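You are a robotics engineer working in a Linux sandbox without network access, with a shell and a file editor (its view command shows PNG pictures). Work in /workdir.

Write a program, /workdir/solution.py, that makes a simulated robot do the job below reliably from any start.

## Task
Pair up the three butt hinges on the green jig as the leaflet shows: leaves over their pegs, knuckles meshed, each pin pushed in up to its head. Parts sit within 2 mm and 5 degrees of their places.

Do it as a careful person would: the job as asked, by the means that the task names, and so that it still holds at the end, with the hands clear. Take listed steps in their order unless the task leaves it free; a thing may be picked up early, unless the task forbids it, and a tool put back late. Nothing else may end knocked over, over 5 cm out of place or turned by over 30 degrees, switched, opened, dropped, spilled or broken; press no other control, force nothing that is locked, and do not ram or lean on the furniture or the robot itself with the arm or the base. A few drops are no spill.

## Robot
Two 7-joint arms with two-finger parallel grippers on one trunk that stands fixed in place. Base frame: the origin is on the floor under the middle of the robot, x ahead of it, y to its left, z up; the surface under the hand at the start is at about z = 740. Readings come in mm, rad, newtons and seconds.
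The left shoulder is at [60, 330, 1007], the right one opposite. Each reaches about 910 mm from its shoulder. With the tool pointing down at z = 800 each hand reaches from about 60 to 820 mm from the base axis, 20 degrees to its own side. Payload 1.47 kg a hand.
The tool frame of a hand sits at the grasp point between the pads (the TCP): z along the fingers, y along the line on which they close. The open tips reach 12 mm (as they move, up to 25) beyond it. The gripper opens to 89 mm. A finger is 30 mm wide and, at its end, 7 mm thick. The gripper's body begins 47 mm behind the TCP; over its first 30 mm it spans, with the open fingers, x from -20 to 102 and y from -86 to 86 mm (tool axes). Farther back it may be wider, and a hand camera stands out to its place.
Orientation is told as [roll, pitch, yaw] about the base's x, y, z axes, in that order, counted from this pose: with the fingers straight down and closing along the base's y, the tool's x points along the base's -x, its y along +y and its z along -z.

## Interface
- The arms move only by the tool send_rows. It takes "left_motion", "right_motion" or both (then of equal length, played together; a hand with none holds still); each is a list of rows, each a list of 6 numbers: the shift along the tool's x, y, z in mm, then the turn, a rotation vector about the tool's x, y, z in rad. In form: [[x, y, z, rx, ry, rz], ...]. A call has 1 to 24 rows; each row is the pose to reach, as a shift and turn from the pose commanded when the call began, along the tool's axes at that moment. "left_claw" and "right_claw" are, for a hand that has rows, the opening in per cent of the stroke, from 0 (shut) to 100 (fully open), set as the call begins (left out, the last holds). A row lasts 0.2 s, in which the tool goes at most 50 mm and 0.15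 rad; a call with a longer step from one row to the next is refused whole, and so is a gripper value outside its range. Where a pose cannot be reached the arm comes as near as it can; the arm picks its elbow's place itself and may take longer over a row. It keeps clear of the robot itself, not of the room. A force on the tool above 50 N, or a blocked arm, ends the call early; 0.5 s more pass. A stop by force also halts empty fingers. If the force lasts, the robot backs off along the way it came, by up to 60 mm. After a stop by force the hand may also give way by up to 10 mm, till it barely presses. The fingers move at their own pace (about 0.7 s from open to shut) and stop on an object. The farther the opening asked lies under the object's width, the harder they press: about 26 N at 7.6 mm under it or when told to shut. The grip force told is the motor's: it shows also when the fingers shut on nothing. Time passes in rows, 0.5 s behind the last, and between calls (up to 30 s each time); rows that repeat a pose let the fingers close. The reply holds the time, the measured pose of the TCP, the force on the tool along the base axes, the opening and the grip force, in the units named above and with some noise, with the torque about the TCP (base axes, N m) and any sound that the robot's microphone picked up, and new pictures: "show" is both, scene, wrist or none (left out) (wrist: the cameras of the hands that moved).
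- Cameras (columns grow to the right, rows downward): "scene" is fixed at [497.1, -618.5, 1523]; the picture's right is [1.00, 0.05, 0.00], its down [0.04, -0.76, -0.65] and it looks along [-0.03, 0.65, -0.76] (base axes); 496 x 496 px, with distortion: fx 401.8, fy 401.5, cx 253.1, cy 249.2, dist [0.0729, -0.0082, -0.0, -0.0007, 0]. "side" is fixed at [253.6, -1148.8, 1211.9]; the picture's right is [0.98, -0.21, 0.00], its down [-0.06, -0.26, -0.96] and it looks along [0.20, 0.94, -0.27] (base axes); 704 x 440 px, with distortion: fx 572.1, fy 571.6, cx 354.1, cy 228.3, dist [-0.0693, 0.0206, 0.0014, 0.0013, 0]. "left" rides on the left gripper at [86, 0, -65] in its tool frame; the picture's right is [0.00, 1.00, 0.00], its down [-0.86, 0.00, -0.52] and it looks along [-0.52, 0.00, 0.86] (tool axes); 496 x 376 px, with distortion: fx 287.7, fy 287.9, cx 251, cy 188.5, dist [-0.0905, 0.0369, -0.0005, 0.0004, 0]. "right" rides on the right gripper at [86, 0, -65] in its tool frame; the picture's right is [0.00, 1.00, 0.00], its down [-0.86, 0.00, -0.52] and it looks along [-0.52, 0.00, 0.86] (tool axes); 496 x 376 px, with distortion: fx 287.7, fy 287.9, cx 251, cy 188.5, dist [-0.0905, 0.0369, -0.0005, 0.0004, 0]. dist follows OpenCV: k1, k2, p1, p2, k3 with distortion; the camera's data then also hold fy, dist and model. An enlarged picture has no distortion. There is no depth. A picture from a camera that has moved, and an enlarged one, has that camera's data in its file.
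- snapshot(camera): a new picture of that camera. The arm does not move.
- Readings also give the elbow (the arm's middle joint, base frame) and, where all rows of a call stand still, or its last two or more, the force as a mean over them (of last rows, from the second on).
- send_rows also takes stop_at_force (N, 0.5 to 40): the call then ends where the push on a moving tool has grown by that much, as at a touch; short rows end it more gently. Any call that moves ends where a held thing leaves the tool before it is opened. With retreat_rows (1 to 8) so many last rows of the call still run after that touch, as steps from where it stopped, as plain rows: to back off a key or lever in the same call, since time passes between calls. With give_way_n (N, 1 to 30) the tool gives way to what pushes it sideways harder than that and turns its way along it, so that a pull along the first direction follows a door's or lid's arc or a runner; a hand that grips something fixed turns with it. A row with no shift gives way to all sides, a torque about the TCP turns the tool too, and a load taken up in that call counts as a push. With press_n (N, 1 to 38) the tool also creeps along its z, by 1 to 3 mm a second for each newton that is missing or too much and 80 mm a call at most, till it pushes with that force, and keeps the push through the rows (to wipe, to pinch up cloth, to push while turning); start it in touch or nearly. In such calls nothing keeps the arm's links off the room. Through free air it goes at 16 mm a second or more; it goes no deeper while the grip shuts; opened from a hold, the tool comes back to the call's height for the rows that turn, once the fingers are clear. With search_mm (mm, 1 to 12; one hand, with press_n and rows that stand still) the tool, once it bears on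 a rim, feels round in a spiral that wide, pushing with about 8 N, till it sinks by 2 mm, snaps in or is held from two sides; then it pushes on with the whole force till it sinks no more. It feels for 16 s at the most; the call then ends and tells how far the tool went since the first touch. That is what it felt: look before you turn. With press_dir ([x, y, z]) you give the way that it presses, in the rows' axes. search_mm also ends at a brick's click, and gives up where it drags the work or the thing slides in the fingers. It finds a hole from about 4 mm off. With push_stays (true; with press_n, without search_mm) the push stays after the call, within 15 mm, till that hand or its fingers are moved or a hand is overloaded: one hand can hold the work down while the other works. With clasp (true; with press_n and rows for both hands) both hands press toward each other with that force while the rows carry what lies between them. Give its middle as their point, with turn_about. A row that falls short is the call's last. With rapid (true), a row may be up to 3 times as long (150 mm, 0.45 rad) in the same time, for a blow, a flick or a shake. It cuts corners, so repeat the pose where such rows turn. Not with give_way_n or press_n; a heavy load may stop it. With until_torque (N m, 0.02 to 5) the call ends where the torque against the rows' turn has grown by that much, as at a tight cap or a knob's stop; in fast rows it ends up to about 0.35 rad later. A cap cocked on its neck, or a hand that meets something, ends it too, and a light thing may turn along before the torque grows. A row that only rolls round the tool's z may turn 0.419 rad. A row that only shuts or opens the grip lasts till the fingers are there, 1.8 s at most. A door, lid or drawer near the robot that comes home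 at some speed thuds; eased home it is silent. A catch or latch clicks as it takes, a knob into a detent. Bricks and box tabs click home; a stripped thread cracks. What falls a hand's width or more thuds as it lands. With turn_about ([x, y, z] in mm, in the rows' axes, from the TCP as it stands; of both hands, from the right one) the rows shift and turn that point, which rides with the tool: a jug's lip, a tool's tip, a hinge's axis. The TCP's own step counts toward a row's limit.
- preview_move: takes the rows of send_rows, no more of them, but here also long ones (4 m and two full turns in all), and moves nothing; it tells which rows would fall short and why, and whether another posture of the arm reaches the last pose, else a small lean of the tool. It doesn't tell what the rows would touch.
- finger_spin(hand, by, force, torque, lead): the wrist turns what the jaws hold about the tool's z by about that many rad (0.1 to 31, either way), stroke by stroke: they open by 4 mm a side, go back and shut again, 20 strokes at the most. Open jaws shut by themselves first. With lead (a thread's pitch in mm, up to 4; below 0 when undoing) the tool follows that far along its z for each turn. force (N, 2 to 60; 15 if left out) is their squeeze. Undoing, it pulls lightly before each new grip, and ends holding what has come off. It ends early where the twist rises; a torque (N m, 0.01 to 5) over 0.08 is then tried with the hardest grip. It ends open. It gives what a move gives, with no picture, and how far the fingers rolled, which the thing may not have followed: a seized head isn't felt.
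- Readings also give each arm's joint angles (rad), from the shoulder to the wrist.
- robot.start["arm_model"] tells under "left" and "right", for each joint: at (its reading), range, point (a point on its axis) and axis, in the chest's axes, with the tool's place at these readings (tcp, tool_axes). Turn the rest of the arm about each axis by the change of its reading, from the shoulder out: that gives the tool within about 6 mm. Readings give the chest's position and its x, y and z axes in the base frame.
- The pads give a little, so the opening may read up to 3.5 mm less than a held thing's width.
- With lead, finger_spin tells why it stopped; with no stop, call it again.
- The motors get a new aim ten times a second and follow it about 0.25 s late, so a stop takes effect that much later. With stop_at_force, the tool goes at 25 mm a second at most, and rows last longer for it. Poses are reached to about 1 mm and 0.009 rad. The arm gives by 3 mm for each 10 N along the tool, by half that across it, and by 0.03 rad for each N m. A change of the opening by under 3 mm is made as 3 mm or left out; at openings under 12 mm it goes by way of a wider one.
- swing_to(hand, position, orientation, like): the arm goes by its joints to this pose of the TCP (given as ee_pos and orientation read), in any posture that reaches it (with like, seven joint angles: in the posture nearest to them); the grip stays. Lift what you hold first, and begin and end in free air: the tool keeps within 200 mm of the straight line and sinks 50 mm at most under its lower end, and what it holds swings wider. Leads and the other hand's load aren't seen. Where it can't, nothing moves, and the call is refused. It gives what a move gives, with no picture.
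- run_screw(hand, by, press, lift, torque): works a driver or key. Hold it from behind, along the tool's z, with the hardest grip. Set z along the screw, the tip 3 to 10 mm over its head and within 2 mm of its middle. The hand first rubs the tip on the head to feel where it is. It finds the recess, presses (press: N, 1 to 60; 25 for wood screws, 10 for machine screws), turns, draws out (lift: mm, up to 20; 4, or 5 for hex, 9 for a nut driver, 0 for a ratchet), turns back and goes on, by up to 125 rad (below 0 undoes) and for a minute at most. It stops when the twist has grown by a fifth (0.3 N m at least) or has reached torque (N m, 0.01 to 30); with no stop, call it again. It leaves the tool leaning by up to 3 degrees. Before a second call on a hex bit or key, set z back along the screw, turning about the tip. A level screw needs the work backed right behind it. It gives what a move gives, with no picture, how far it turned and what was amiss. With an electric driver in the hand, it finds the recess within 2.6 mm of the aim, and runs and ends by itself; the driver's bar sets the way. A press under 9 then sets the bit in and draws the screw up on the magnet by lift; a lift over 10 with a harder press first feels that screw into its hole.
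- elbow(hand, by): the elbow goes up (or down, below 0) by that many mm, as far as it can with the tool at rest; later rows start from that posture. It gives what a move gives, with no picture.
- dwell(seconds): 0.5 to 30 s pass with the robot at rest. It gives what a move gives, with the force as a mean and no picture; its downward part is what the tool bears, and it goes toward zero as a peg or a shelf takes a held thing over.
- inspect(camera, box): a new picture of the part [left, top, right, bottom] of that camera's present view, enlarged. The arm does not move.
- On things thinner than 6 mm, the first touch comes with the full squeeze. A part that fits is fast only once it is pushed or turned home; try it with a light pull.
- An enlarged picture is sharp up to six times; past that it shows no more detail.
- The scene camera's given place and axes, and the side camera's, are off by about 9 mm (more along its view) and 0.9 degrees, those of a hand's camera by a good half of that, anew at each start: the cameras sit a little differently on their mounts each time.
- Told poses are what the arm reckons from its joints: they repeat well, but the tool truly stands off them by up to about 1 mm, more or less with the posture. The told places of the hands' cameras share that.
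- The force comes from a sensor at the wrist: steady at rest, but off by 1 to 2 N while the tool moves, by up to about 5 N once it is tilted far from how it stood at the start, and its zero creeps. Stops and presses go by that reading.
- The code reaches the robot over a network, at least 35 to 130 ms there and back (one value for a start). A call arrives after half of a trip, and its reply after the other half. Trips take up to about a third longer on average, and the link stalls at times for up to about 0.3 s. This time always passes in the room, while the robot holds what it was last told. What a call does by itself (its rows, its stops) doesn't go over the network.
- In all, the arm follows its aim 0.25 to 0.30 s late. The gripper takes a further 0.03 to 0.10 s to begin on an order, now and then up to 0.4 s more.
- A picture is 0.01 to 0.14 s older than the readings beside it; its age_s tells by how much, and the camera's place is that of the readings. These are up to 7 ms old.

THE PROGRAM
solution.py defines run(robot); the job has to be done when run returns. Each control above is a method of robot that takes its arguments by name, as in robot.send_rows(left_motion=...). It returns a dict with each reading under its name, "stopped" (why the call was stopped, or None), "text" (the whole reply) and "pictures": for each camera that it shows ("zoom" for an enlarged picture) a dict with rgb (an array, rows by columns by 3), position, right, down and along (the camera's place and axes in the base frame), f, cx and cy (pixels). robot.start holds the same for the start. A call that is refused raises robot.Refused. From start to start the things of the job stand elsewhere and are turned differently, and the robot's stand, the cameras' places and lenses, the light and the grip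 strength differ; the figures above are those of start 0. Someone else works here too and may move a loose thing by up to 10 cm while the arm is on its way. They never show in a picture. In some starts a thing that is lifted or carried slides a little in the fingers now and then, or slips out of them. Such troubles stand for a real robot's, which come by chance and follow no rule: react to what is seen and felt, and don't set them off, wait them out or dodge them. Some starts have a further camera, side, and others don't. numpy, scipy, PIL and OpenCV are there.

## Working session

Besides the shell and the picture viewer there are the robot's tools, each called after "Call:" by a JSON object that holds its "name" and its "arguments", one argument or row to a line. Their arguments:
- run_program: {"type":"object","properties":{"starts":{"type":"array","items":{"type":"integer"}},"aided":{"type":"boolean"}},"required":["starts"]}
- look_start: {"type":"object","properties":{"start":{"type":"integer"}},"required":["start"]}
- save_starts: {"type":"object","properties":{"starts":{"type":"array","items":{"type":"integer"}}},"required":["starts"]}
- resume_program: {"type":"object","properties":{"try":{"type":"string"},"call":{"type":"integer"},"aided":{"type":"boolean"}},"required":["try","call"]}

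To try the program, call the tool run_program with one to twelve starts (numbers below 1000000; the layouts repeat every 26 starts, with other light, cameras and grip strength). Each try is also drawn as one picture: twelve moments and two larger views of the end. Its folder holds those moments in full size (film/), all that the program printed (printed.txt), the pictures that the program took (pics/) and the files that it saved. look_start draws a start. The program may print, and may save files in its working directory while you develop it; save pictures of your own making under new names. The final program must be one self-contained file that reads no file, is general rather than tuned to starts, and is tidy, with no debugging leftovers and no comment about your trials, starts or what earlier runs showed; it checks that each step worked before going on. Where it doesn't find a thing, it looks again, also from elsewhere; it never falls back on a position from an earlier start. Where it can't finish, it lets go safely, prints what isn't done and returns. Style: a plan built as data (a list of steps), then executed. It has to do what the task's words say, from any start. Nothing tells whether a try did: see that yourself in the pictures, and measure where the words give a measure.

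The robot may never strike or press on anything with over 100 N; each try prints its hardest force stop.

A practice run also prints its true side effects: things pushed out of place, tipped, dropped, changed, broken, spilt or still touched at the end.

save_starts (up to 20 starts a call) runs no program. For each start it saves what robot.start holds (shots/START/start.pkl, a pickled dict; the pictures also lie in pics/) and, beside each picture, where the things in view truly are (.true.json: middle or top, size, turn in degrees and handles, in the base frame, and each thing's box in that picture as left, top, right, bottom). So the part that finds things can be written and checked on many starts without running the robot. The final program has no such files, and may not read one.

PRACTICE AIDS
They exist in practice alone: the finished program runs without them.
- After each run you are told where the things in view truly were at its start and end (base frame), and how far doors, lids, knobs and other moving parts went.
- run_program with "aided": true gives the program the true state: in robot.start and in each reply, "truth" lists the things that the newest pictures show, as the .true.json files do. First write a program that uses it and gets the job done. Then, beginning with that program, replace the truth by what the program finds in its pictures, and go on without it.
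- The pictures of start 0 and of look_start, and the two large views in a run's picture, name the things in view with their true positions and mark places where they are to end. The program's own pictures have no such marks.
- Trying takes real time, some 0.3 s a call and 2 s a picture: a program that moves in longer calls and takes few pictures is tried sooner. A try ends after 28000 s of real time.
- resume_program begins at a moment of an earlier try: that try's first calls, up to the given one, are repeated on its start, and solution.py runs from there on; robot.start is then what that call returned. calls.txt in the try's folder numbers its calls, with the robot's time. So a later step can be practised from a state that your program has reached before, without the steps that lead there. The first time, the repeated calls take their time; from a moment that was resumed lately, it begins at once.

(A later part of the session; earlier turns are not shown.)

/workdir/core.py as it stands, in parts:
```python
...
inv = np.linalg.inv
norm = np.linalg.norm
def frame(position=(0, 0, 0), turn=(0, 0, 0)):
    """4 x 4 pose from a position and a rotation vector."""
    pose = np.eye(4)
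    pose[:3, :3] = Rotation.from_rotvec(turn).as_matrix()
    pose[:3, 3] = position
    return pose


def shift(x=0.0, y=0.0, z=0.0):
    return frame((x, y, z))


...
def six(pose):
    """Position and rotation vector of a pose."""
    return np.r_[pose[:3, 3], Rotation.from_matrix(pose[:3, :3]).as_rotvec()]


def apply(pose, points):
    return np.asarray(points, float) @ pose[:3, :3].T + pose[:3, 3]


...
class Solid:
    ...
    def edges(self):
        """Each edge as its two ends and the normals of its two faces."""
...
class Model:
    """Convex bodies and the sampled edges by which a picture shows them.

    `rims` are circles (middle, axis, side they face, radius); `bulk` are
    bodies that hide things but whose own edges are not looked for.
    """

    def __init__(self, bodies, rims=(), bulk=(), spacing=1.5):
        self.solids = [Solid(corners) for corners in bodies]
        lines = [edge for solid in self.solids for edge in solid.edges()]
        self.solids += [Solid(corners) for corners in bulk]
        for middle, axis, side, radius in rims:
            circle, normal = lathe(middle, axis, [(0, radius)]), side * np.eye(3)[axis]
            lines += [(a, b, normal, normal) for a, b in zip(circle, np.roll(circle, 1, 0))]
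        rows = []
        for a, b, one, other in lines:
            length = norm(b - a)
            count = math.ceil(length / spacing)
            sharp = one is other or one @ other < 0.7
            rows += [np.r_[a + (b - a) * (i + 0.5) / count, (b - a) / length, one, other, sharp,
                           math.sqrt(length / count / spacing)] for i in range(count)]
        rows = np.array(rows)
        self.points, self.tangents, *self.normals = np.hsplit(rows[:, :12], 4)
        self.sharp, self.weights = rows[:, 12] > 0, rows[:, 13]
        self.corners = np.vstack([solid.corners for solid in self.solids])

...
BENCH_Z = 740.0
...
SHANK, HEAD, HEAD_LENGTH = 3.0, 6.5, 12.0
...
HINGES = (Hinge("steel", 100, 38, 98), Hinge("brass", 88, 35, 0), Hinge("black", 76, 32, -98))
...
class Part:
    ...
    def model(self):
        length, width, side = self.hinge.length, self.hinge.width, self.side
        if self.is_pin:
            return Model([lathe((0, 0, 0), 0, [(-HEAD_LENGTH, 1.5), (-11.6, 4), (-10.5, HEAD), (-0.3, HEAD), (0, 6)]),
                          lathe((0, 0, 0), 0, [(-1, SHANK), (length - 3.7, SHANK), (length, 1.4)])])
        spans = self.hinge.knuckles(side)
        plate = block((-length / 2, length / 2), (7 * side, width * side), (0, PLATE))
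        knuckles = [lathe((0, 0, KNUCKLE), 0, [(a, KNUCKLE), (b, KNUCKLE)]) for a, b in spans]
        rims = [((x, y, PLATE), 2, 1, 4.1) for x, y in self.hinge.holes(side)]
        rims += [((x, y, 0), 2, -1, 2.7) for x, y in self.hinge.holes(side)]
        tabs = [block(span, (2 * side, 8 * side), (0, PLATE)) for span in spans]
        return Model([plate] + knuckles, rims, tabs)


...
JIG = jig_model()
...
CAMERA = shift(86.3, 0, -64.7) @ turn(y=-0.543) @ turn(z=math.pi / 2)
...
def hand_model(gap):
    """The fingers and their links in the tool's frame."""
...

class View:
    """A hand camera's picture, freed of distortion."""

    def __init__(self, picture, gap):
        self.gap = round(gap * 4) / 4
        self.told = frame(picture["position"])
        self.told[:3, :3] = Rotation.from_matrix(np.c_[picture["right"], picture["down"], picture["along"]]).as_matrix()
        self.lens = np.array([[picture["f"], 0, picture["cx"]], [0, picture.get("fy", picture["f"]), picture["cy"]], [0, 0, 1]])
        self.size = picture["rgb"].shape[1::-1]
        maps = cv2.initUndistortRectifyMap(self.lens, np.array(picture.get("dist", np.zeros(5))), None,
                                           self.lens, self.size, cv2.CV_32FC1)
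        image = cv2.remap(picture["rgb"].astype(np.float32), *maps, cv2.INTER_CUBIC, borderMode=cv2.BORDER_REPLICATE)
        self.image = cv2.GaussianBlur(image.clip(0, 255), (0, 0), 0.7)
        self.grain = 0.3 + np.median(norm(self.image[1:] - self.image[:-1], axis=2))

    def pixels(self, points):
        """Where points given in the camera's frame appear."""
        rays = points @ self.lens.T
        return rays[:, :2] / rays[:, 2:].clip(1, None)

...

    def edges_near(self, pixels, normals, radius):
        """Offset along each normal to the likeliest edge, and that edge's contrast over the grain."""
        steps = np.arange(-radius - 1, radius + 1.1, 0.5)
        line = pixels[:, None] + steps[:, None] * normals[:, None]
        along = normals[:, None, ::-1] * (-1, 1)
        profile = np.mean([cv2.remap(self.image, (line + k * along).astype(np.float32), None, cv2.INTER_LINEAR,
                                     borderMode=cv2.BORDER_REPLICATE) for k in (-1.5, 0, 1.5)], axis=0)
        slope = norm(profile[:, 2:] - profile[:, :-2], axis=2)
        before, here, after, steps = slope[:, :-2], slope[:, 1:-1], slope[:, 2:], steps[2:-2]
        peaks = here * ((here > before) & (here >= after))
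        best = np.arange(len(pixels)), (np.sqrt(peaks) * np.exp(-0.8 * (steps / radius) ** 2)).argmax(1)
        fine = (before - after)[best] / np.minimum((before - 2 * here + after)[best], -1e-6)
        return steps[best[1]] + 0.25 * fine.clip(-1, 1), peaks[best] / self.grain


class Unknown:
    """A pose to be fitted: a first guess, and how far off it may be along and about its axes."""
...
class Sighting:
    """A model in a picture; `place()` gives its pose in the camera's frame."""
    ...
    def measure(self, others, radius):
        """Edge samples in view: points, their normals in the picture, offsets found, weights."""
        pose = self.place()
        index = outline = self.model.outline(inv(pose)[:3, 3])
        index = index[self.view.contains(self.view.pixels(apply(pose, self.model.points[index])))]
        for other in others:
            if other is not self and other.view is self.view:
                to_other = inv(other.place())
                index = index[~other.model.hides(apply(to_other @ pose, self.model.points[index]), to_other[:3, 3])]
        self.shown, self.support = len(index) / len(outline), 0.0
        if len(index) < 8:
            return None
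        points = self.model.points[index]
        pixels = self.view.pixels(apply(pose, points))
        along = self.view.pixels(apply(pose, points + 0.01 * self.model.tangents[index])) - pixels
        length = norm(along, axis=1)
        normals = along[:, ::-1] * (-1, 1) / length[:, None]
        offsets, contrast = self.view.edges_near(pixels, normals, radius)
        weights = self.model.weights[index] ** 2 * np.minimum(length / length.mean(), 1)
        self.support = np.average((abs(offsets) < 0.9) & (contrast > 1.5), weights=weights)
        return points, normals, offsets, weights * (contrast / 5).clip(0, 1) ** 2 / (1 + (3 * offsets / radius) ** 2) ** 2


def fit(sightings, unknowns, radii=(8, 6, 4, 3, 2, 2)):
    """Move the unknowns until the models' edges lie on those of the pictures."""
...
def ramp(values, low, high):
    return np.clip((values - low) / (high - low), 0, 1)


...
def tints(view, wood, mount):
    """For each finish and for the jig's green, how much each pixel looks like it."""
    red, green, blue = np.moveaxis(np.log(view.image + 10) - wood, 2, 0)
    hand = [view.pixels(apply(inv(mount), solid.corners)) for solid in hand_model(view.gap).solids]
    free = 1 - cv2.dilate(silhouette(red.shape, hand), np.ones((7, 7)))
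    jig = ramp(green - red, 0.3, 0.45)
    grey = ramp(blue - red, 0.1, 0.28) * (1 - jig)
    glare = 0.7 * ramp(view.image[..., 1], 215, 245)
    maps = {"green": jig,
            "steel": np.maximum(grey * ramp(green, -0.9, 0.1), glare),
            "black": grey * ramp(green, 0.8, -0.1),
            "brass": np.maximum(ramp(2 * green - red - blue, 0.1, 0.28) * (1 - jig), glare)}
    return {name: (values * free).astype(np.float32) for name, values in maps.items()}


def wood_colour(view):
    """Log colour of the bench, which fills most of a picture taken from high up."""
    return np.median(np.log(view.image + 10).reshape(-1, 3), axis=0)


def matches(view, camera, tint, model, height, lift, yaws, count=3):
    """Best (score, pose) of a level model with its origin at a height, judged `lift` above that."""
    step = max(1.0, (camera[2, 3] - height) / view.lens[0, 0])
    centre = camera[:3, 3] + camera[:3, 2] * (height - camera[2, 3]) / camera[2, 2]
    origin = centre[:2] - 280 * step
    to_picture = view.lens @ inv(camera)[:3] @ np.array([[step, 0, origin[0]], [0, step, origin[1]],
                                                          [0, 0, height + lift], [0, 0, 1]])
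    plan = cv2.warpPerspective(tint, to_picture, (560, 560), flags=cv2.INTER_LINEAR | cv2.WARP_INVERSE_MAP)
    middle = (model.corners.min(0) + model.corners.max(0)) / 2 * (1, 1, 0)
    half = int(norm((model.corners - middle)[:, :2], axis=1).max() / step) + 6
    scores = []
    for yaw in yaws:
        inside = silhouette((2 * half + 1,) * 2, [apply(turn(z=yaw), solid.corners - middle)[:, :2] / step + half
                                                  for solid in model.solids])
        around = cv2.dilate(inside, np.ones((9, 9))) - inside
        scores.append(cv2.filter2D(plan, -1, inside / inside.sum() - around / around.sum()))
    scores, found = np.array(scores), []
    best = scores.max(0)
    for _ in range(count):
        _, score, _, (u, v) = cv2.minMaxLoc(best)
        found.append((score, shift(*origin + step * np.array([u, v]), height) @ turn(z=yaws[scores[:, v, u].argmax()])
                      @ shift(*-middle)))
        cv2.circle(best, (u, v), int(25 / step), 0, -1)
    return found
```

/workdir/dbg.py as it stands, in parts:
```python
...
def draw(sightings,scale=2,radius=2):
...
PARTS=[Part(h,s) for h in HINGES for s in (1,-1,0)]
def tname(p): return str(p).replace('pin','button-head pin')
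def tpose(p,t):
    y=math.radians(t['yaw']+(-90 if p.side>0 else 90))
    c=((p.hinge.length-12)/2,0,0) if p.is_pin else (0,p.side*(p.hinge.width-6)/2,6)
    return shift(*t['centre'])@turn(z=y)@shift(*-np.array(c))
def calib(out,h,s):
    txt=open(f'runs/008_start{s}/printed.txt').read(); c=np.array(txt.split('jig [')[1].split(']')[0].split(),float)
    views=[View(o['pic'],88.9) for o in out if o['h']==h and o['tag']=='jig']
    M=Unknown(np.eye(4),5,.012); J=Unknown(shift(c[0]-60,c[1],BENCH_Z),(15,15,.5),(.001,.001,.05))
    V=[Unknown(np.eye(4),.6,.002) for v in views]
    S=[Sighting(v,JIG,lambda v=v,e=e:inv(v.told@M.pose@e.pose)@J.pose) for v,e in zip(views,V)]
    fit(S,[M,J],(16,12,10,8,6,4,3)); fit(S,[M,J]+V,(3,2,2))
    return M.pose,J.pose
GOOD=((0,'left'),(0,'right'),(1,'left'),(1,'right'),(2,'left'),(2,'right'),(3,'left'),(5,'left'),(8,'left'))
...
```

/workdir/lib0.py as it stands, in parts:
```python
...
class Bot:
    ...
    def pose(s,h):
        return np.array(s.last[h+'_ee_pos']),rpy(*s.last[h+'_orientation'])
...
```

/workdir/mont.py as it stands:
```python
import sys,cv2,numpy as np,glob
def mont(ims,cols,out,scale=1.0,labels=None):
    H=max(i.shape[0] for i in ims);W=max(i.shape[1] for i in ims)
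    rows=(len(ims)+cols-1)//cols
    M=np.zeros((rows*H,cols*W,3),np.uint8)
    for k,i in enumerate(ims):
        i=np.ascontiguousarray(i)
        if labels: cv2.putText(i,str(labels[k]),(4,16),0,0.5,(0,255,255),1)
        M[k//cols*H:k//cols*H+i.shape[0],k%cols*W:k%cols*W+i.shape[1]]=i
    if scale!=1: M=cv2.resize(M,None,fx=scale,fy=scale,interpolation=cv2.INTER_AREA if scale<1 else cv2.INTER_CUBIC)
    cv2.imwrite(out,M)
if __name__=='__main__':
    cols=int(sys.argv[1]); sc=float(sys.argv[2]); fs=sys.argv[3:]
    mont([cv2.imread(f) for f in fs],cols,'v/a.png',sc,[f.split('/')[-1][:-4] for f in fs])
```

```bash
cd /workdir && cat > t5.py <<'E'
import pickle,sys,time
from dbg import *
ims=[]
for s,h in GOOD:
    if h=='left': continue
    out,T=pickle.load(open(f'runs/008_start{s}/log.pkl','rb'))
    o=out[16]; v=View(o['pic'],88.9)
    c=v.pixels(apply(inv(v.told),[T['brass button-head pin']['centre']]))[0].astype(int)
    im=o['pic']['rgb'][c[1]-85:c[1]+85,c[0]-100:c[0]+100].astype('f')
    L=np.log(cv2.GaussianBlur(im,(0,0),.7)+10)
    f=lambda x:cv2.cvtColor((x*255).clip(0,255).astype('uint8'),cv2.COLOR_GRAY2BGR)
    ims+=[im[...,::-1].astype('uint8'),f(L[...,0]-L[...,2]+.1),f((2*L[...,1]-L[...,0]-L[...,2])+.2)]
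mont(ims,3,'v/a.png',3)
E
python3 t5.py
```

```text
(no output)
```

View /workdir/v/a.png

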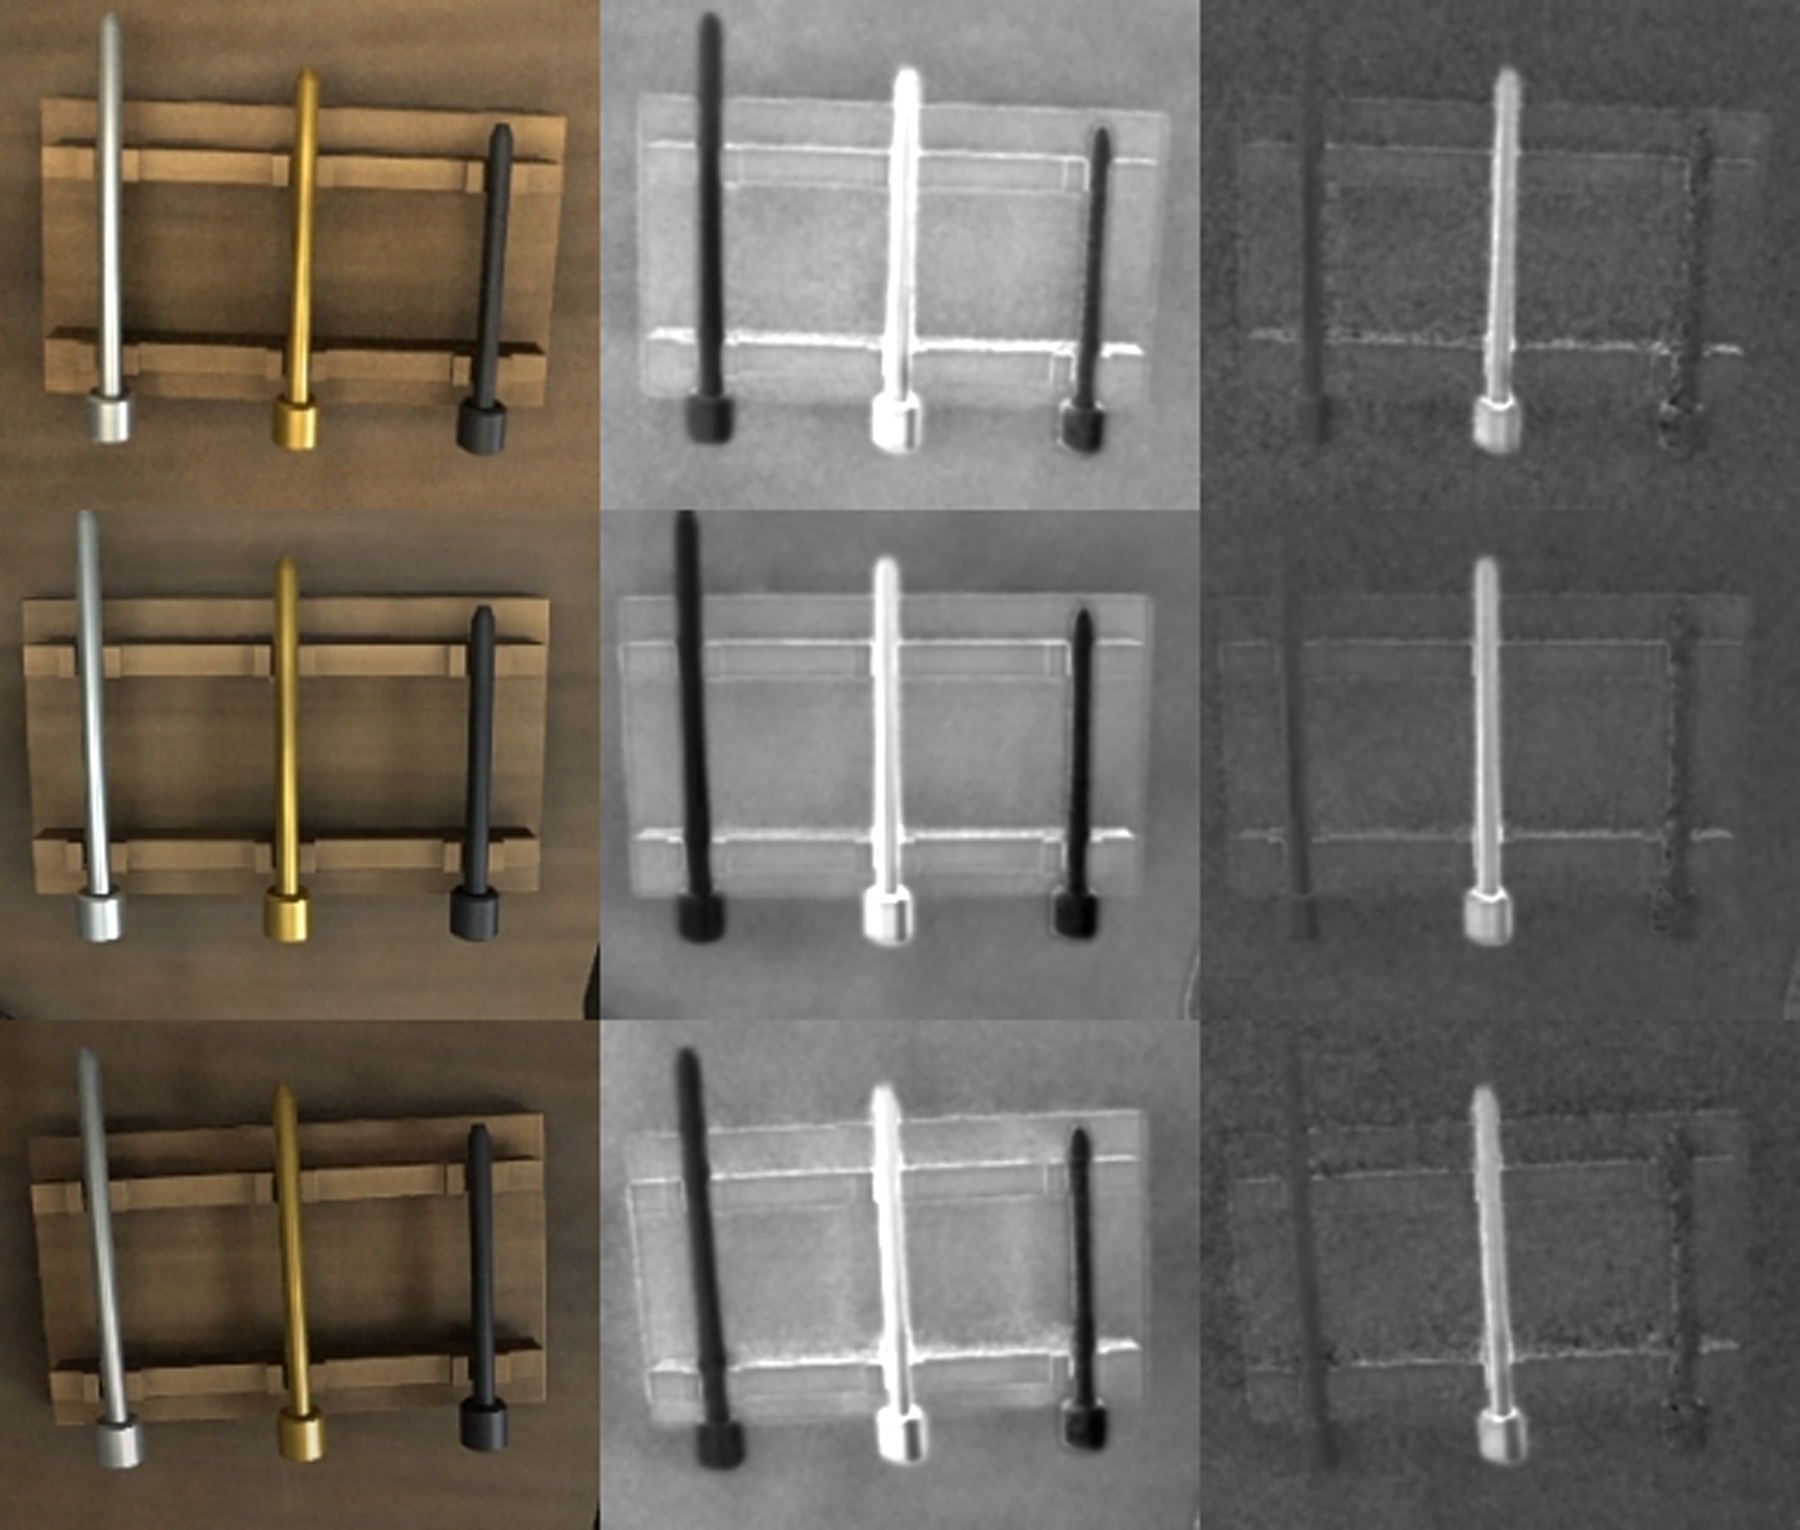

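```bash
cd /workdir && python3 - <<'E'
s=open('src/c_vision.py').read()
s=s.replace('''        self.grain = 0.3 + np.median(norm(self.image[1:] - self.image[:-1], axis=2))
''','''        self.logs = np.log(self.image + 15)
        self.features = self.logs - (1 - BRIGHTNESS_WEIGHT) * self.logs.mean(2, keepdims=True)
        self.grain = 0.001 + np.median(norm(self.features[1:] - self.features[:-1], axis=2))
''').replace("cv2.remap(self.image, (line","cv2.remap(self.features, (line").replace("class View:","BRIGHTNESS_WEIGHT = 0.3    # gloss makes false edges in brightness, but hardly in hue\n\n\nclass View:")
open('src/c_vision.py','w').write(s)
s=open('src/d_search.py').read()
s=s.replace("np.log(view.image + 10)","view.logs").replace("inside / inside.sum() - around / around.sum()","inside / inside.sum() - 1.5 * around / around.sum()")
open('src/d_search.py','w').write(s)
E
cat src/a_geometry.py src/b_arm.py src/c_vision.py src/d_search.py > core.py
cat > t6.py <<'E'
import pickle,sys,time
from dbg import *
import core
rng=np.random.default_rng(0)
D=[]
for s,h in GOOD:
    out,T=pickle.load(open(f'runs/008_start{s}/log.pkl','rb'))
    D.append((s,h,out,T,calib(out,h,s)))
for bw in (1,.5,.3,.2,.12):
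    core.BRIGHTNESS_WEIGHT=bw; R={}
    for s,h,out,T,(M,J) in D:
        for i,o in enumerate(out):
            if o['h']!=h or o['tag'] in('jig','survey') or o['tag'][:4]=='zoom': continue
            v=View(o['pic'],88.9); cam=v.told@M
            for p in PARTS:
                if (p.side>0)!=(h=='left') or o['tag'].endswith('pin')!=p.is_pin: continue
                z=View([o for o in out if o['tag']=='zoom '+tname(p)][0]['pic'],88.9)
                P=tpose(p,T[tname(p)])
                U=Unknown(P,(6,6,1.5),(.01,.01,.1)); S=[Sighting(z,p.model,lambda:inv(z.told@M)@U.pose)]
                fit(S,[U],(6,4,3,2,2)); P=U.pose; zs=S[0].support
                for k in range(3):
                    U=Unknown(P@frame(rng.uniform(-1,1,3)*(1.5,1.5,1),(0,0,rng.uniform(-.03,.03))),(6,6,1.5),(.01,.01,.1)); S=[Sighting(v,p.model,lambda:inv(cam)@U.pose),Sighting(v,hand_model(v.gap),lambda:inv(CAMERA@M),False)]
                    fit(S,[U],(5,4,3,2,2)); e=six(inv(P)@U.pose)
                    R.setdefault((p.hinge.finish,p.is_pin),[]).append(np.r_[e[:3],e[5]*100,S[0].support,zs,U.pose[2,3]-(765 if p.is_pin else 762)])
    print(bw)
    for k,r in R.items(): r=np.array(r); print('  ',k,'rms',np.sqrt((r[:,:4]**2).mean(0)).round(2),'sup',r[:,4].mean().round(2),r[:,4].min().round(2),r[:,5].mean().round(2),'z',r[:,6].mean().round(2),r[:,6].std().round(2))
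E
python3 t6.py
```

```text
1
   ('steel', False) rms [0.76 0.28 1.22 0.44] sup 0.76 0.59 0.65 z 0.94 0.68
   ('brass', False) rms [0.57 0.35 0.62 0.47] sup 0.82 0.74 0.76 z -0.25 0.53
   ('black', False) rms [0.43 0.31 0.64 0.63] sup 0.81 0.58 0.71 z -0.95 0.63
   ('steel', True) rms [0.16 0.92 0.58 0.93] sup 0.53 0.37 0.64 z -0.56 0.43
   ('brass', True) rms [0.8  0.78 0.77 1.93] sup 0.61 0.39 0.71 z -0.64 0.82
   ('black', True) rms [1.2  0.13 0.4  0.21] sup 0.88 0.84 0.88 z -0.73 0.43
0.5
   ('steel', False) rms [0.71 0.28 1.17 0.46] sup 0.77 0.68 0.66 z 0.95 0.68
   ('brass', False) rms [0.57 0.41 0.7  0.54] sup 0.84 0.73 0.75 z -0.05 0.49
   ('black', False) rms [0.48 0.31 0.85 0.59] sup 0.84 0.69 0.71 z -1.38 0.57
   ('steel', True) rms [0.3  0.82 0.64 1.01] sup 0.46 0.36 0.67 z -0.65 0.52
   ('brass', True) rms [0.73 0.63 0.62 1.07] sup 0.61 0.37 0.73 z -1.3 0.64
   ('black', True) rms [0.77 0.23 0.93 0.66] sup 0.84 0.52 0.87 z -0.89 0.88
0.3
   ('steel', False) rms [0.72 0.37 1.37 0.39] sup 0.78 0.67 0.66 z 1.26 0.76
   ('brass', False) rms [0.53 0.54 0.9  0.58] sup 0.86 0.57 0.75 z 0.48 0.6
   ('black', False) rms [0.54 0.34 0.94 0.69] sup 0.84 0.67 0.73 z -2.03 0.61
   ('steel', True) rms [0.26 0.78 0.58 0.67] sup 0.47 0.3 0.74 z -0.58 0.59
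   ('brass', True) rms [0.61 0.64 0.58 1.07] sup 0.65 0.51 0.78 z -1.1 0.52
   ('black', True) rms [0.89 0.63 0.84 0.14] sup 0.81 0.38 0.86 z -0.73 0.98
0.2
   ('steel', False) rms [0.72 0.42 1.54 0.34] sup 0.76 0.65 0.66 z 1.58 0.82
   ('brass', False) rms [0.41 0.66 1.46 0.93] sup 0.82 0.65 0.69 z 1.63 0.74
   ('black', False) rms [0.55 0.29 0.9  0.57] sup 0.8 0.71 0.71 z -2.43 0.82
   ('steel', True) rms [0.53 0.54 0.4  0.61] sup 0.56 0.42 0.78 z -0.33 0.41
   ('brass', True) rms [0.55 0.43 0.31 0.49] sup 0.81 0.73 0.79 z -0.89 0.41
   ('black', True) rms [1.08 0.15 0.48 0.23] sup 0.87 0.73 0.83 z -0.95 0.68
0.12
   ('steel', False) rms [0.73 0.51 1.75 0.38] sup 0.73 0.59 0.64 z 2.11 0.74
   ('brass', False) rms [0.67 0.95 2.2  0.71] sup 0.76 0.58 0.68 z 2.64 1.17
   ('black', False) rms [0.38 0.29 1.08 0.42] sup 0.74 0.56 0.69 z -2.72 0.99
   ('steel', True) rms [0.77 0.39 1.09 0.14] sup 0.76 0.7 0.8 z -1.36 0.85
   ('brass', True) rms [0.64 0.45 0.52 2.09] sup 0.69 0.49 0.76 z -1.04 0.49
   ('black', True) rms [1.07 0.35 1.38 1.09] sup 0.69 0.41 0.76 z -2.1 1.49
```

```bash
cd /workdir && python3 - <<'E'
s=open('src/c_vision.py').read()
s=s.replace('''        self.logs = np.log(self.image + 15)
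        self.features = self.logs - (1 - BRIGHTNESS_WEIGHT) * self.logs.mean(2, keepdims=True)
        self.grain = 0.001 + np.median(norm(self.features[1:] - self.features[:-1], axis=2))
''','''        self.grain = 0.3 + np.median(norm(self.image[1:] - self.image[:-1], axis=2))
''').replace("cv2.remap(self.features, (line","cv2.remap(self.image, (line").replace("BRIGHTNESS_WEIGHT = 0.3    # gloss makes false edges in brightness, but hardly in hue\n\n\n","")
s=s.replace("def edges_near(self, pixels, normals, radius):","def edges_near(self, pixels, normals, radius, gloss):")
s=s.replace("        slope = norm(profile","        profile -= (profile @ gloss)[..., None] * gloss\n        slope = norm(profile")
s=s.replace("edges_near(pixels, normals, radius)","edges_near(pixels, normals, radius, self.model.gloss)")
open('src/c_vision.py','w').write(s)
s=open('src/d_search.py').read()
s=s.replace("view.logs","np.log(view.image + 10)")
open('src/d_search.py','w').write(s)
s=open('src/a_geometry.py').read()
s=s.replace("bulk=(), spacing=1.5):\n","bulk=(), spacing=1.5, gloss=(0, 0, 0)):\n        self.gloss = np.array(gloss)\n")
open('src/a_geometry.py','w').write(s)
s=open('t6.py').read()
s=s.replace("(1,.5,.3,.2,.12)","(1,.4,.2,.1,.03)").replace("core.BRIGHTNESS_WEIGHT=bw; R={}","""R={}
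    for p in PARTS:
        d=np.array((.75,.62,.22) if p.hinge.finish=='brass' else (1,1,1.)); p.model.gloss=d/norm(d)*math.sqrt(1-bw)""")
s=s.replace("R.setdefault((p.hinge.finish,p.is_pin),[]).append(np.r_[e[:3]","R.setdefault((p.hinge.finish,p.is_pin),[]).append(np.r_[e[:3]").replace("np.sqrt((r[:,:4]**2).mean(0)).round(2)","r[:,:4].mean(0).round(2),r[:,:4].std(0).round(2)")
open('t6.py','w').write(s)
E
cat src/a_geometry.py src/b_arm.py src/c_vision.py src/d_search.py > core.py; python3 t6.py
```

```text
1
   ('steel', False) rms [ 0.2   0.06  0.14 -0.18] [0.84 0.26 0.36 0.62] sup 0.81 0.51 0.67 z -0.4 0.79
   ('brass', False) rms [ 0.1  -0.05  0.17 -0.1 ] [0.26 0.3  0.29 0.35] sup 0.84 0.77 0.75 z -0.32 0.55
   ('black', False) rms [0.33 0.07 0.14 0.18] [0.6  0.28 0.39 0.35] sup 0.83 0.71 0.73 z -0.25 0.69
   ('steel', True) rms [ 0.23  0.1  -0.15  0.25] [0.14 1.27 0.37 1.31] sup 0.6 0.35 0.59 z -0.09 0.33
   ('brass', True) rms [-0.19 -0.21  0.15  1.44] [0.69 1.09 0.77 1.57] sup 0.6 0.44 0.65 z 0.22 0.73
   ('black', True) rms [-0.57  0.19 -0.02  0.14] [0.94 0.06 0.32 0.04] sup 0.86 0.81 0.86 z 0.14 0.48
0.4
   ('steel', False) rms [0.1  0.04 0.08 0.05] [0.66 0.22 0.34 0.39] sup 0.82 0.57 0.66 z -0.43 0.8
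   ('brass', False) rms [ 0.1  -0.01  0.28 -0.  ] [0.29 0.23 0.36 0.19] sup 0.85 0.79 0.75 z -0.29 0.43
   ('black', False) rms [ 0.26  0.14 -0.07  0.06] [0.54 0.19 0.38 0.2 ] sup 0.83 0.74 0.73 z -0.37 0.53
   ('steel', True) rms [ 0.2   0.1  -0.19  0.79] [0.2  1.2  0.47 2.2 ] sup 0.48 0.33 0.55 z -0.09 0.46
   ('brass', True) rms [-0.31  0.11 -0.25 -0.32] [0.73 0.92 0.5  1.31] sup 0.59 0.38 0.7 z -0.31 0.68
   ('black', True) rms [-0.05  0.22  0.06  0.12] [0.38 0.16 0.73 0.07] sup 0.82 0.68 0.84 z 0.06 0.79
0.2
   ('steel', False) rms [ 0.3   0.11  0.19 -0.04] [0.81 0.18 0.31 0.2 ] sup 0.82 0.69 0.66 z -0.31 0.78
   ('brass', False) rms [ 0.17 -0.02  0.22 -0.18] [0.2  0.28 0.33 0.47] sup 0.84 0.71 0.75 z -0.23 0.41
   ('black', False) rms [ 0.19  0.22 -0.23  0.01] [0.5  0.14 0.27 0.34] sup 0.77 0.54 0.69 z -0.48 0.46
   ('steel', True) rms [ 0.27  0.25  0.07 -0.38] [0.22 1.28 0.34 1.25] sup 0.52 0.35 0.64 z 0.21 0.4
   ('brass', True) rms [-0.08 -0.18  0.18  0.63] [0.6  1.02 0.57 2.35] sup 0.54 0.42 0.72 z 0.08 0.59
   ('black', True) rms [-0.18  0.19 -0.09  0.08] [0.81 0.08 0.4  0.06] sup 0.84 0.67 0.83 z -0.05 0.4
0.1
   ('steel', False) rms [ 0.22  0.11  0.19 -0.04] [0.77 0.13 0.25 0.11] sup 0.82 0.56 0.68 z -0.28 0.66
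   ('brass', False) rms [0.06 0.19 0.05 0.04] [0.26 0.59 0.5  0.6 ] sup 0.72 0.44 0.7 z -0.02 0.61
   ('black', False) rms [ 0.17  0.24 -0.29 -0.02] [0.47 0.06 0.26 0.05] sup 0.68 0.57 0.64 z -0.58 0.42
   ('steel', True) rms [ 0.28  0.28  0.36 -0.25] [0.38 1.23 0.45 2.41] sup 0.56 0.27 0.64 z 0.5 0.44
   ('brass', True) rms [ 0.1   0.66  0.05 -0.4 ] [0.67 0.37 0.43 1.27] sup 0.66 0.59 0.68 z -0.06 0.59
   ('black', True) rms [-0.2   0.22  0.02  0.03] [0.82 0.09 0.4  0.1 ] sup 0.82 0.67 0.79 z 0.17 0.45
0.03
   ('steel', False) rms [ 0.31  0.15  0.28 -0.06] [0.88 0.09 0.24 0.22] sup 0.67 0.33 0.55 z 0.2 0.49
   ('brass', False) rms [ 0.08  0.02  0.1  -0.23] [0.31 0.44 0.43 0.61] sup 0.64 0.41 0.66 z 0.18 1.04
   ('black', False) rms [ 0.15  0.23 -0.36 -0.01] [0.43 0.07 0.32 0.08] sup 0.64 0.56 0.58 z -0.74 0.46
   ('steel', True) rms [-0.13  0.41 -0.44  0.11] [0.22 0.1  0.43 0.09] sup 0.88 0.87 0.67 z -0.34 0.48
   ('brass', True) rms [ 0.07 -0.13 -0.14 -0.55] [0.7  1.02 0.49 2.07] sup 0.58 0.41 0.65 z -0.25 0.45
   ('black', True) rms [-0.3   0.1  -0.51 -0.01] [0.88 0.05 0.23 0.15] sup 0.81 0.66 0.76 z -0.24 0.55
```

```bash
cd /workdir && cat > t7.py <<'E'
import pickle,sys,time
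from dbg import *
import core
rng=np.random.default_rng(0)
D=[]
for s,h in GOOD:
    if h=='left': continue
    out,T=pickle.load(open(f'runs/008_start{s}/log.pkl','rb'))
    D.append((s,h,out,T,calib(out,h,s)))
def feat(v,mode,p,wood,M):
    I=v.image
    if mode=='log': L=np.log(I+15); F=100*(L-L.mean(2,keepdims=True))
    if mode=='log40': L=np.log(I+40); F=100*(L-L.mean(2,keepdims=True))
    if mode=='norm': F=300*I/(I.sum(2,keepdims=True)+30)
    if mode=='tanh':
        L=np.log(I+10)-wood; F=L-L.mean(2,keepdims=True); n=norm(F,axis=2,keepdims=True); F=100*F/np.sqrt(1+(n/.3)**2)
    v.image=F.astype('f'); v.grain=.1+np.median(norm(F[1:]-F[:-1],axis=2))
ims=[]
for mode in ('log','log40','norm','tanh'):
    R={}
    for s,h,out,T,(M,J) in D:
        o=out[16]; wood=wood_colour(View(out[1]['pic'],88.9))
        for p in PARTS:
                if not p.is_pin: continue
                v=View(o['pic'],88.9); cam=v.told@M
                z=View([o for o in out if o['tag']=='zoom '+tname(p)][0]['pic'],88.9)
                feat(v,mode,p,wood,M);feat(z,mode,p,wood,M)
                P=tpose(p,T[tname(p)])
                U=Unknown(P,(6,6,1.5),(.01,.01,.1)); S=[Sighting(z,p.model,lambda:inv(z.told@M)@U.pose)]
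                fit(S,[U],(8,6,4,3,2,2)); P=U.pose; zs=S[0].support
                if mode=='log' and s<2: z.image=(z.image*2+128).clip(0,255); ims+=draw(S,1)
                for k in range(5):
                    U=Unknown(P@frame(rng.uniform(-1,1,3)*(1.5,1.5,1),(0,0,rng.uniform(-.03,.03))),(6,6,1.5),(.01,.01,.1)); S=[Sighting(v,p.model,lambda:inv(cam)@U.pose),Sighting(v,hand_model(v.gap),lambda:inv(CAMERA@M),False)]
                    fit(S,[U],(5,4,3,2,2)); e=six(inv(P)@U.pose)
                    R.setdefault((p.hinge.finish,p.is_pin),[]).append(np.r_[e[:3],e[5]*100,S[0].support,zs,U.pose[2,3]-(765 if p.is_pin else 762)])
    print(mode)
    for k,r in R.items(): r=np.array(r); print('  ',k,'rms',r[:,:4].mean(0).round(2),r[:,:4].std(0).round(2),'sup',r[:,4].mean().round(2),r[:,4].min().round(2),r[:,5].mean().round(2),'z',r[:,6].mean().round(2),r[:,6].std().round(2))
mont(ims,3,'v/a.png')
E
python3 t7.py
```

```text
log
   ('steel', True) rms [-0.06 -0.01  0.05  0.18] [0.31 0.14 0.73 0.1 ] sup 0.9 0.86 0.8 z 0.38 1.19
   ('brass', True) rms [-0.28  0.02  0.43  0.72] [0.34 0.27 0.81 1.65] sup 0.76 0.53 0.79 z -0.79 1.09
   ('black', True) rms [-0.36 -0.52 -0.75  0.27] [0.7  0.55 0.56 1.16] sup 0.56 0.47 0.73 z -2.01 0.65
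log40
   ('steel', True) rms [-0.04  0.02  0.05  0.19] [0.23 0.19 0.59 0.13] sup 0.9 0.87 0.82 z 0.34 0.84
   ('brass', True) rms [-0.06 -0.2   0.16  0.44] [0.15 0.14 0.49 0.17] sup 0.87 0.85 0.86 z -0.8 0.72
   ('black', True) rms [-0.4  -0.35 -1.13  0.02] [0.36 0.48 0.67 0.85] sup 0.56 0.44 0.7 z -1.43 0.88
norm
   ('steel', True) rms [-0.32  0.05 -0.14  0.14] [0.45 0.12 0.48 0.11] sup 0.86 0.84 0.8 z -0.14 0.81
   ('brass', True) rms [-0.1   0.03  0.15 -0.29] [0.37 0.24 0.54 0.64] sup 0.81 0.59 0.89 z -0.54 0.9
   ('black', True) rms [-0.59 -0.04 -0.84  0.65] [0.76 0.2  0.71 1.89] sup 0.8 0.44 0.73 z -1.94 0.74
tanh
   ('steel', True) rms [ 0.05 -0.21  0.94 -0.18] [0.24 0.21 0.54 1.18] sup 0.88 0.33 0.84 z 2.12 0.53
   ('brass', True) rms [ 0.23  0.11  0.39 -0.25] [0.41 0.36 0.47 0.75] sup 0.67 0.48 0.68 z 1.03 0.68
   ('black', True) rms [-0.2  -0.51 -0.69 -0.16] [0.58 0.28 0.54 0.96] sup 0.65 0.6 0.77 z -1.65 0.36
```

View /workdir/v/a.png

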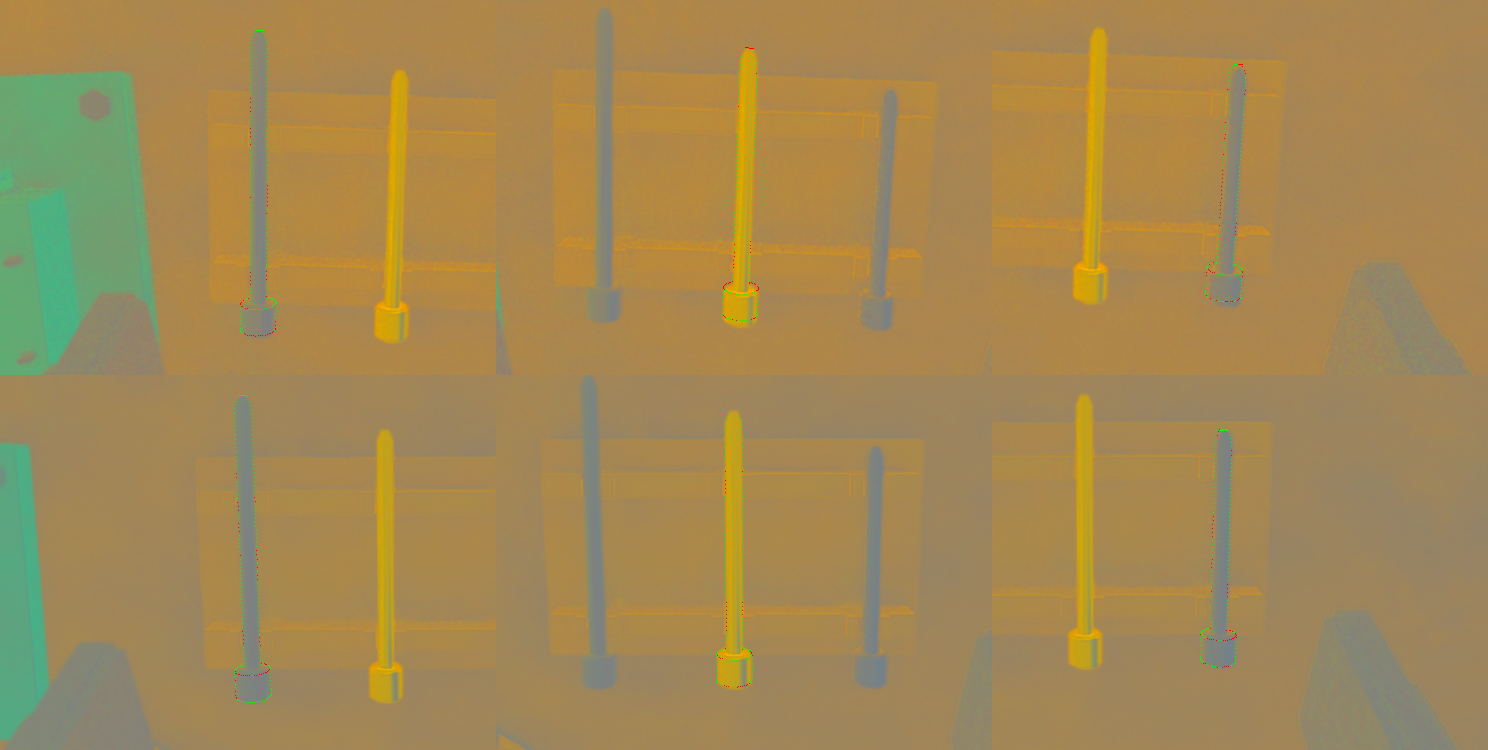

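```bash
cd /workdir && python3 - <<'E'
s=open('src/c_vision.py').read()
s=s.replace('''        self.grain = 0.3 + np.median(norm(self.image[1:] - self.image[:-1], axis=2))
''','''        logs = 100 * np.log(self.image + 40)
        self.hues = logs - logs.mean(2, keepdims=True)
''')
s=s.replace("radius, gloss):","radius, glossy):").replace("self.model.gloss)","self.model.glossy)")
s=s.replace("        profile -= (profile @ gloss)[..., None] * gloss\n","")
s=s.replace("        steps = np.arange(-radius - 1","        image = self.hues if glossy else self.image\n        grain = 0.3 + np.median(norm(image[1::8] - image[:-1:8], axis=2))\n        steps = np.arange(-radius - 1")
s=s.replace("cv2.remap(self.image, (line","cv2.remap(image, (line").replace("/ self.grain","/ grain")
open('src/c_vision.py','w').write(s)
s=open('src/a_geometry.py').read()
s=s.replace("gloss=(0, 0, 0)):\n        self.gloss = np.array(gloss)\n","glossy=False):\n        self.glossy = glossy\n")
s=s.replace("(length - 3.7, SHANK), (length, 1.4)])])","(length - 3.7, SHANK), (length, 1.4)])],\n                         glossy=self.hinge.finish != \"black\")")
s=s.replace("edges are not looked for.\n","edges are not looked for. The edges of\n    a `glossy` model are sought in hue alone, since its highlights are false edges.\n")
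open('src/a_geometry.py','w').write(s)
E
cat src/a_geometry.py src/b_arm.py src/c_vision.py src/d_search.py > core.py
cat > t8.py <<'E'
import pickle,re
from dbg import *
for s,h in GOOD:
    out,T=pickle.load(open(f'runs/008_start{s}/log.pkl','rb'))
    txt=open(f'runs/008_start{s}/printed.txt').read(); c=np.array(txt.split('jig [')[1].split(']')[0].split(),float)
    ee=[]
    for l in txt.split('\n'):
        if f' {h} [' in l:
            a=re.findall(r'\[(.*?)\]',l); p,o=[np.array(x.split(','),float) for x in a[:2]]
            P=frame(p); P[:3,:3]=Rotation.from_euler('xyz',o).as_matrix()@np.diag([-1,1,-1]); ee.append(P)
    views=[View(o['pic'],88.9) for o in out if o['h']==h and o['tag']=='jig']
    res=[]
    for mode in (0,1):
        if mode:
            d=[six(inv(e@CAMERA)@v.told) for v,e in zip(views,ee)]
            for v,e in zip(views,ee): v.told=e@CAMERA
        M=Unknown(np.eye(4),5,.012); J=Unknown(shift(c[0]-60,c[1],BENCH_Z),(15,15,.5),(.001,.001,.05))
        V=[Unknown(np.eye(4),.6,.002) for v in views]
        S=[Sighting(v,JIG,lambda v=v,e=e:inv(v.told@M.pose@e.pose)@J.pose) for v,e in zip(views,V)]
        F=[Sighting(v,hand_model(v.gap),lambda:inv(CAMERA@M.pose)) for v in views[:1]]
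        fit(S,[M,J],(16,12,10,8,6,4,3)); fit(S+F,[M,J]+V,(4,3,2,2))
        res.append(np.sqrt(np.mean([(e.offset/e.spread)**2 for e in V])).round(2)); res.append(six(J.pose)[[0,1,2,5]])
    print(s,h,*res,np.std(d,0)*[1,1,1,100,100,100])
E
python3 t8.py; sed -n 1,12p runs/008_start0/calls.txt | cut -c1-200
```

```text
0 left 0.32 [613.931  40.676 739.494   0.006] 0.21 [614.007  40.209 739.899   0.011] [0.183 0.13  0.194 0.057 0.096 0.065]
0 right 0.27 [612.906  39.943 740.013  -0.003] 0.38 [612.733  39.733 739.889  -0.007] [0.233 0.116 0.029 0.02  0.086 0.071]
1 left 0.23 [664.344 -10.62  739.802   0.001] 0.42 [664.622  -9.979 740.06    0.013] [0.269 0.532 0.173 0.079 0.122 0.072]
1 right 0.19 [664.061 -10.118 740.038   0.   ] 0.37 [664.702  -9.079 740.61   -0.012] [0.242 0.275 0.268 0.02  0.131 0.056]
2 left 0.14 [614.206  -9.927 739.811   0.004] 0.18 [614.58   -9.61  739.824   0.001] [0.16  0.122 0.184 0.029 0.075 0.059]
2 right 0.24 [613.577 -10.617 740.095  -0.002] 0.28 [613.875 -10.041 739.938  -0.001] [0.115 0.097 0.078 0.103 0.046 0.093]
3 left 0.32 [614.181  89.212 739.591   0.001] 0.34 [614.117  90.107 739.821   0.   ] [0.164 0.426 0.044 0.067 0.116 0.063]
5 left 0.3 [715.807  37.966 740.237   0.008] 0.44 [715.645  38.526 740.552   0.013] [0.404 0.276 0.228 0.028 0.056 0.078]
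8 left 0.29 [663.746 -61.058 739.993   0.001] 0.36 [663.988 -60.594 740.393  -0.001] [0.133 0.237 0.09  0.083 0.019 0.044]
1 1.8 s send_rows
2 3.0 s send_rows
3 5.7 s send_rows
4 7.7 s send_rows
5 7.8 s snapshot
6 9.8 s send_rows
7 9.9 s snapshot
8 11.6 s send_rows
9 13.8 s send_rows
10 13.9 s snapshot
11 15.9 s send_rows
12 16.0 s snapshot
```

```bash
cd /workdir && cat > t9.py <<'E'
import pickle,json,glob
from dbg import *
import lib0
ims=[]
for s in range(13):
    st=pickle.load(open(f'shots/{s}/start.pkl','rb')); T={}
    for f in glob.glob(f'shots/{s}/**/*.true.json',recursive=True):
        d=json.load(open(f)); d=d if isinstance(d,list) else [v for v in d.values() if isinstance(v,list)][0]
        for t in d: T[t['name']]=t
    v=View(st['pictures']['scene'],88.9); L=np.log(v.image+10); g=ramp(L[...,1]-L[...,0],.15,.3).astype('f')
    cam=v.told
    m=matches(v,cam,g,JIG,BENCH_Z,20,[0.]); J=m[0][1]
    line=f"{s} jig {J[:2,3].round()} {m[0][0]:.2f} n={sum(tname(p) in T for p in PARTS)}"
    for i,h in enumerate(HINGES):
        d=[]
        for p in PARTS[3*i+3:]:
            if tname(p) not in T: continue
            c=apply(inv(J@shift(0,h.station,0))@tpose(p,T[tname(p)]),p.model.points)
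            d.append(np.hypot(np.maximum(0,np.maximum(c[:,0],-h.length-40-c[:,0])),c[:,1]).min())
        if d: line+=f" {h.finish} {min(d):.0f}"
    line+=' | '+' '.join(f"{T[tname(p)]['centre'][:2]}" for p in PARTS if p.side>0 and tname(p) in T and p.hinge.finish=='brass')+f" yaw {T.get('brass three-knuckle leaf',{}).get('yaw',0)-90}"
    print(line)
E
python3 t9.py
```

```text
0 jig [601.  34.] 0.89 n=9 steel 39 brass 134 | [448.0, 260.0] yaw -29.0
1 jig [673.   1.] 0.90 n=9 steel 100 brass 168 | [564.0, 294.0] yaw -8.0
2 jig [607.  12.] 0.64 n=9 steel 0 brass 98 | [485.0, 208.0] yaw 21.0
3 jig [632. 136.] 0.50 n=9 steel 108 brass 206 | [559.0, 437.0] yaw -37.0
4 jig [666. -68.] 0.43 n=9 steel 55 brass 101 | [493.0, 173.0] yaw 10.0
5 jig [696.  21.] 0.85 n=9 steel 246 brass 192 | [749.0, 457.0] yaw -20.0
6 jig [667. -25.] 0.86 n=9 steel 214 brass 118 | [691.0, 396.0] yaw 3.0
7 jig [644.  71.] 0.62 n=9 steel 82 brass 130 | [499.0, 347.0] yaw 34.0
8 jig [661. -70.] 0.67 n=9 steel 220 brass 188 | [696.0, 339.0] yaw 0.0
9 jig [671.  47.] 0.89 n=9 steel 117 brass 160 | [550.0, 360.0] yaw 23.0
10 jig [635.  -3.] 0.74 n=9 steel 38 brass 99 | [435.0, 211.0] yaw 19.0
11 jig [612. -15.] 0.65 n=9 steel 61 brass 139 | [464.0, 242.0] yaw -23.0
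12 jig [602.  63.] 0.88 n=9 steel 164 brass 76 | [540.0, 423.0] yaw 17.0
```

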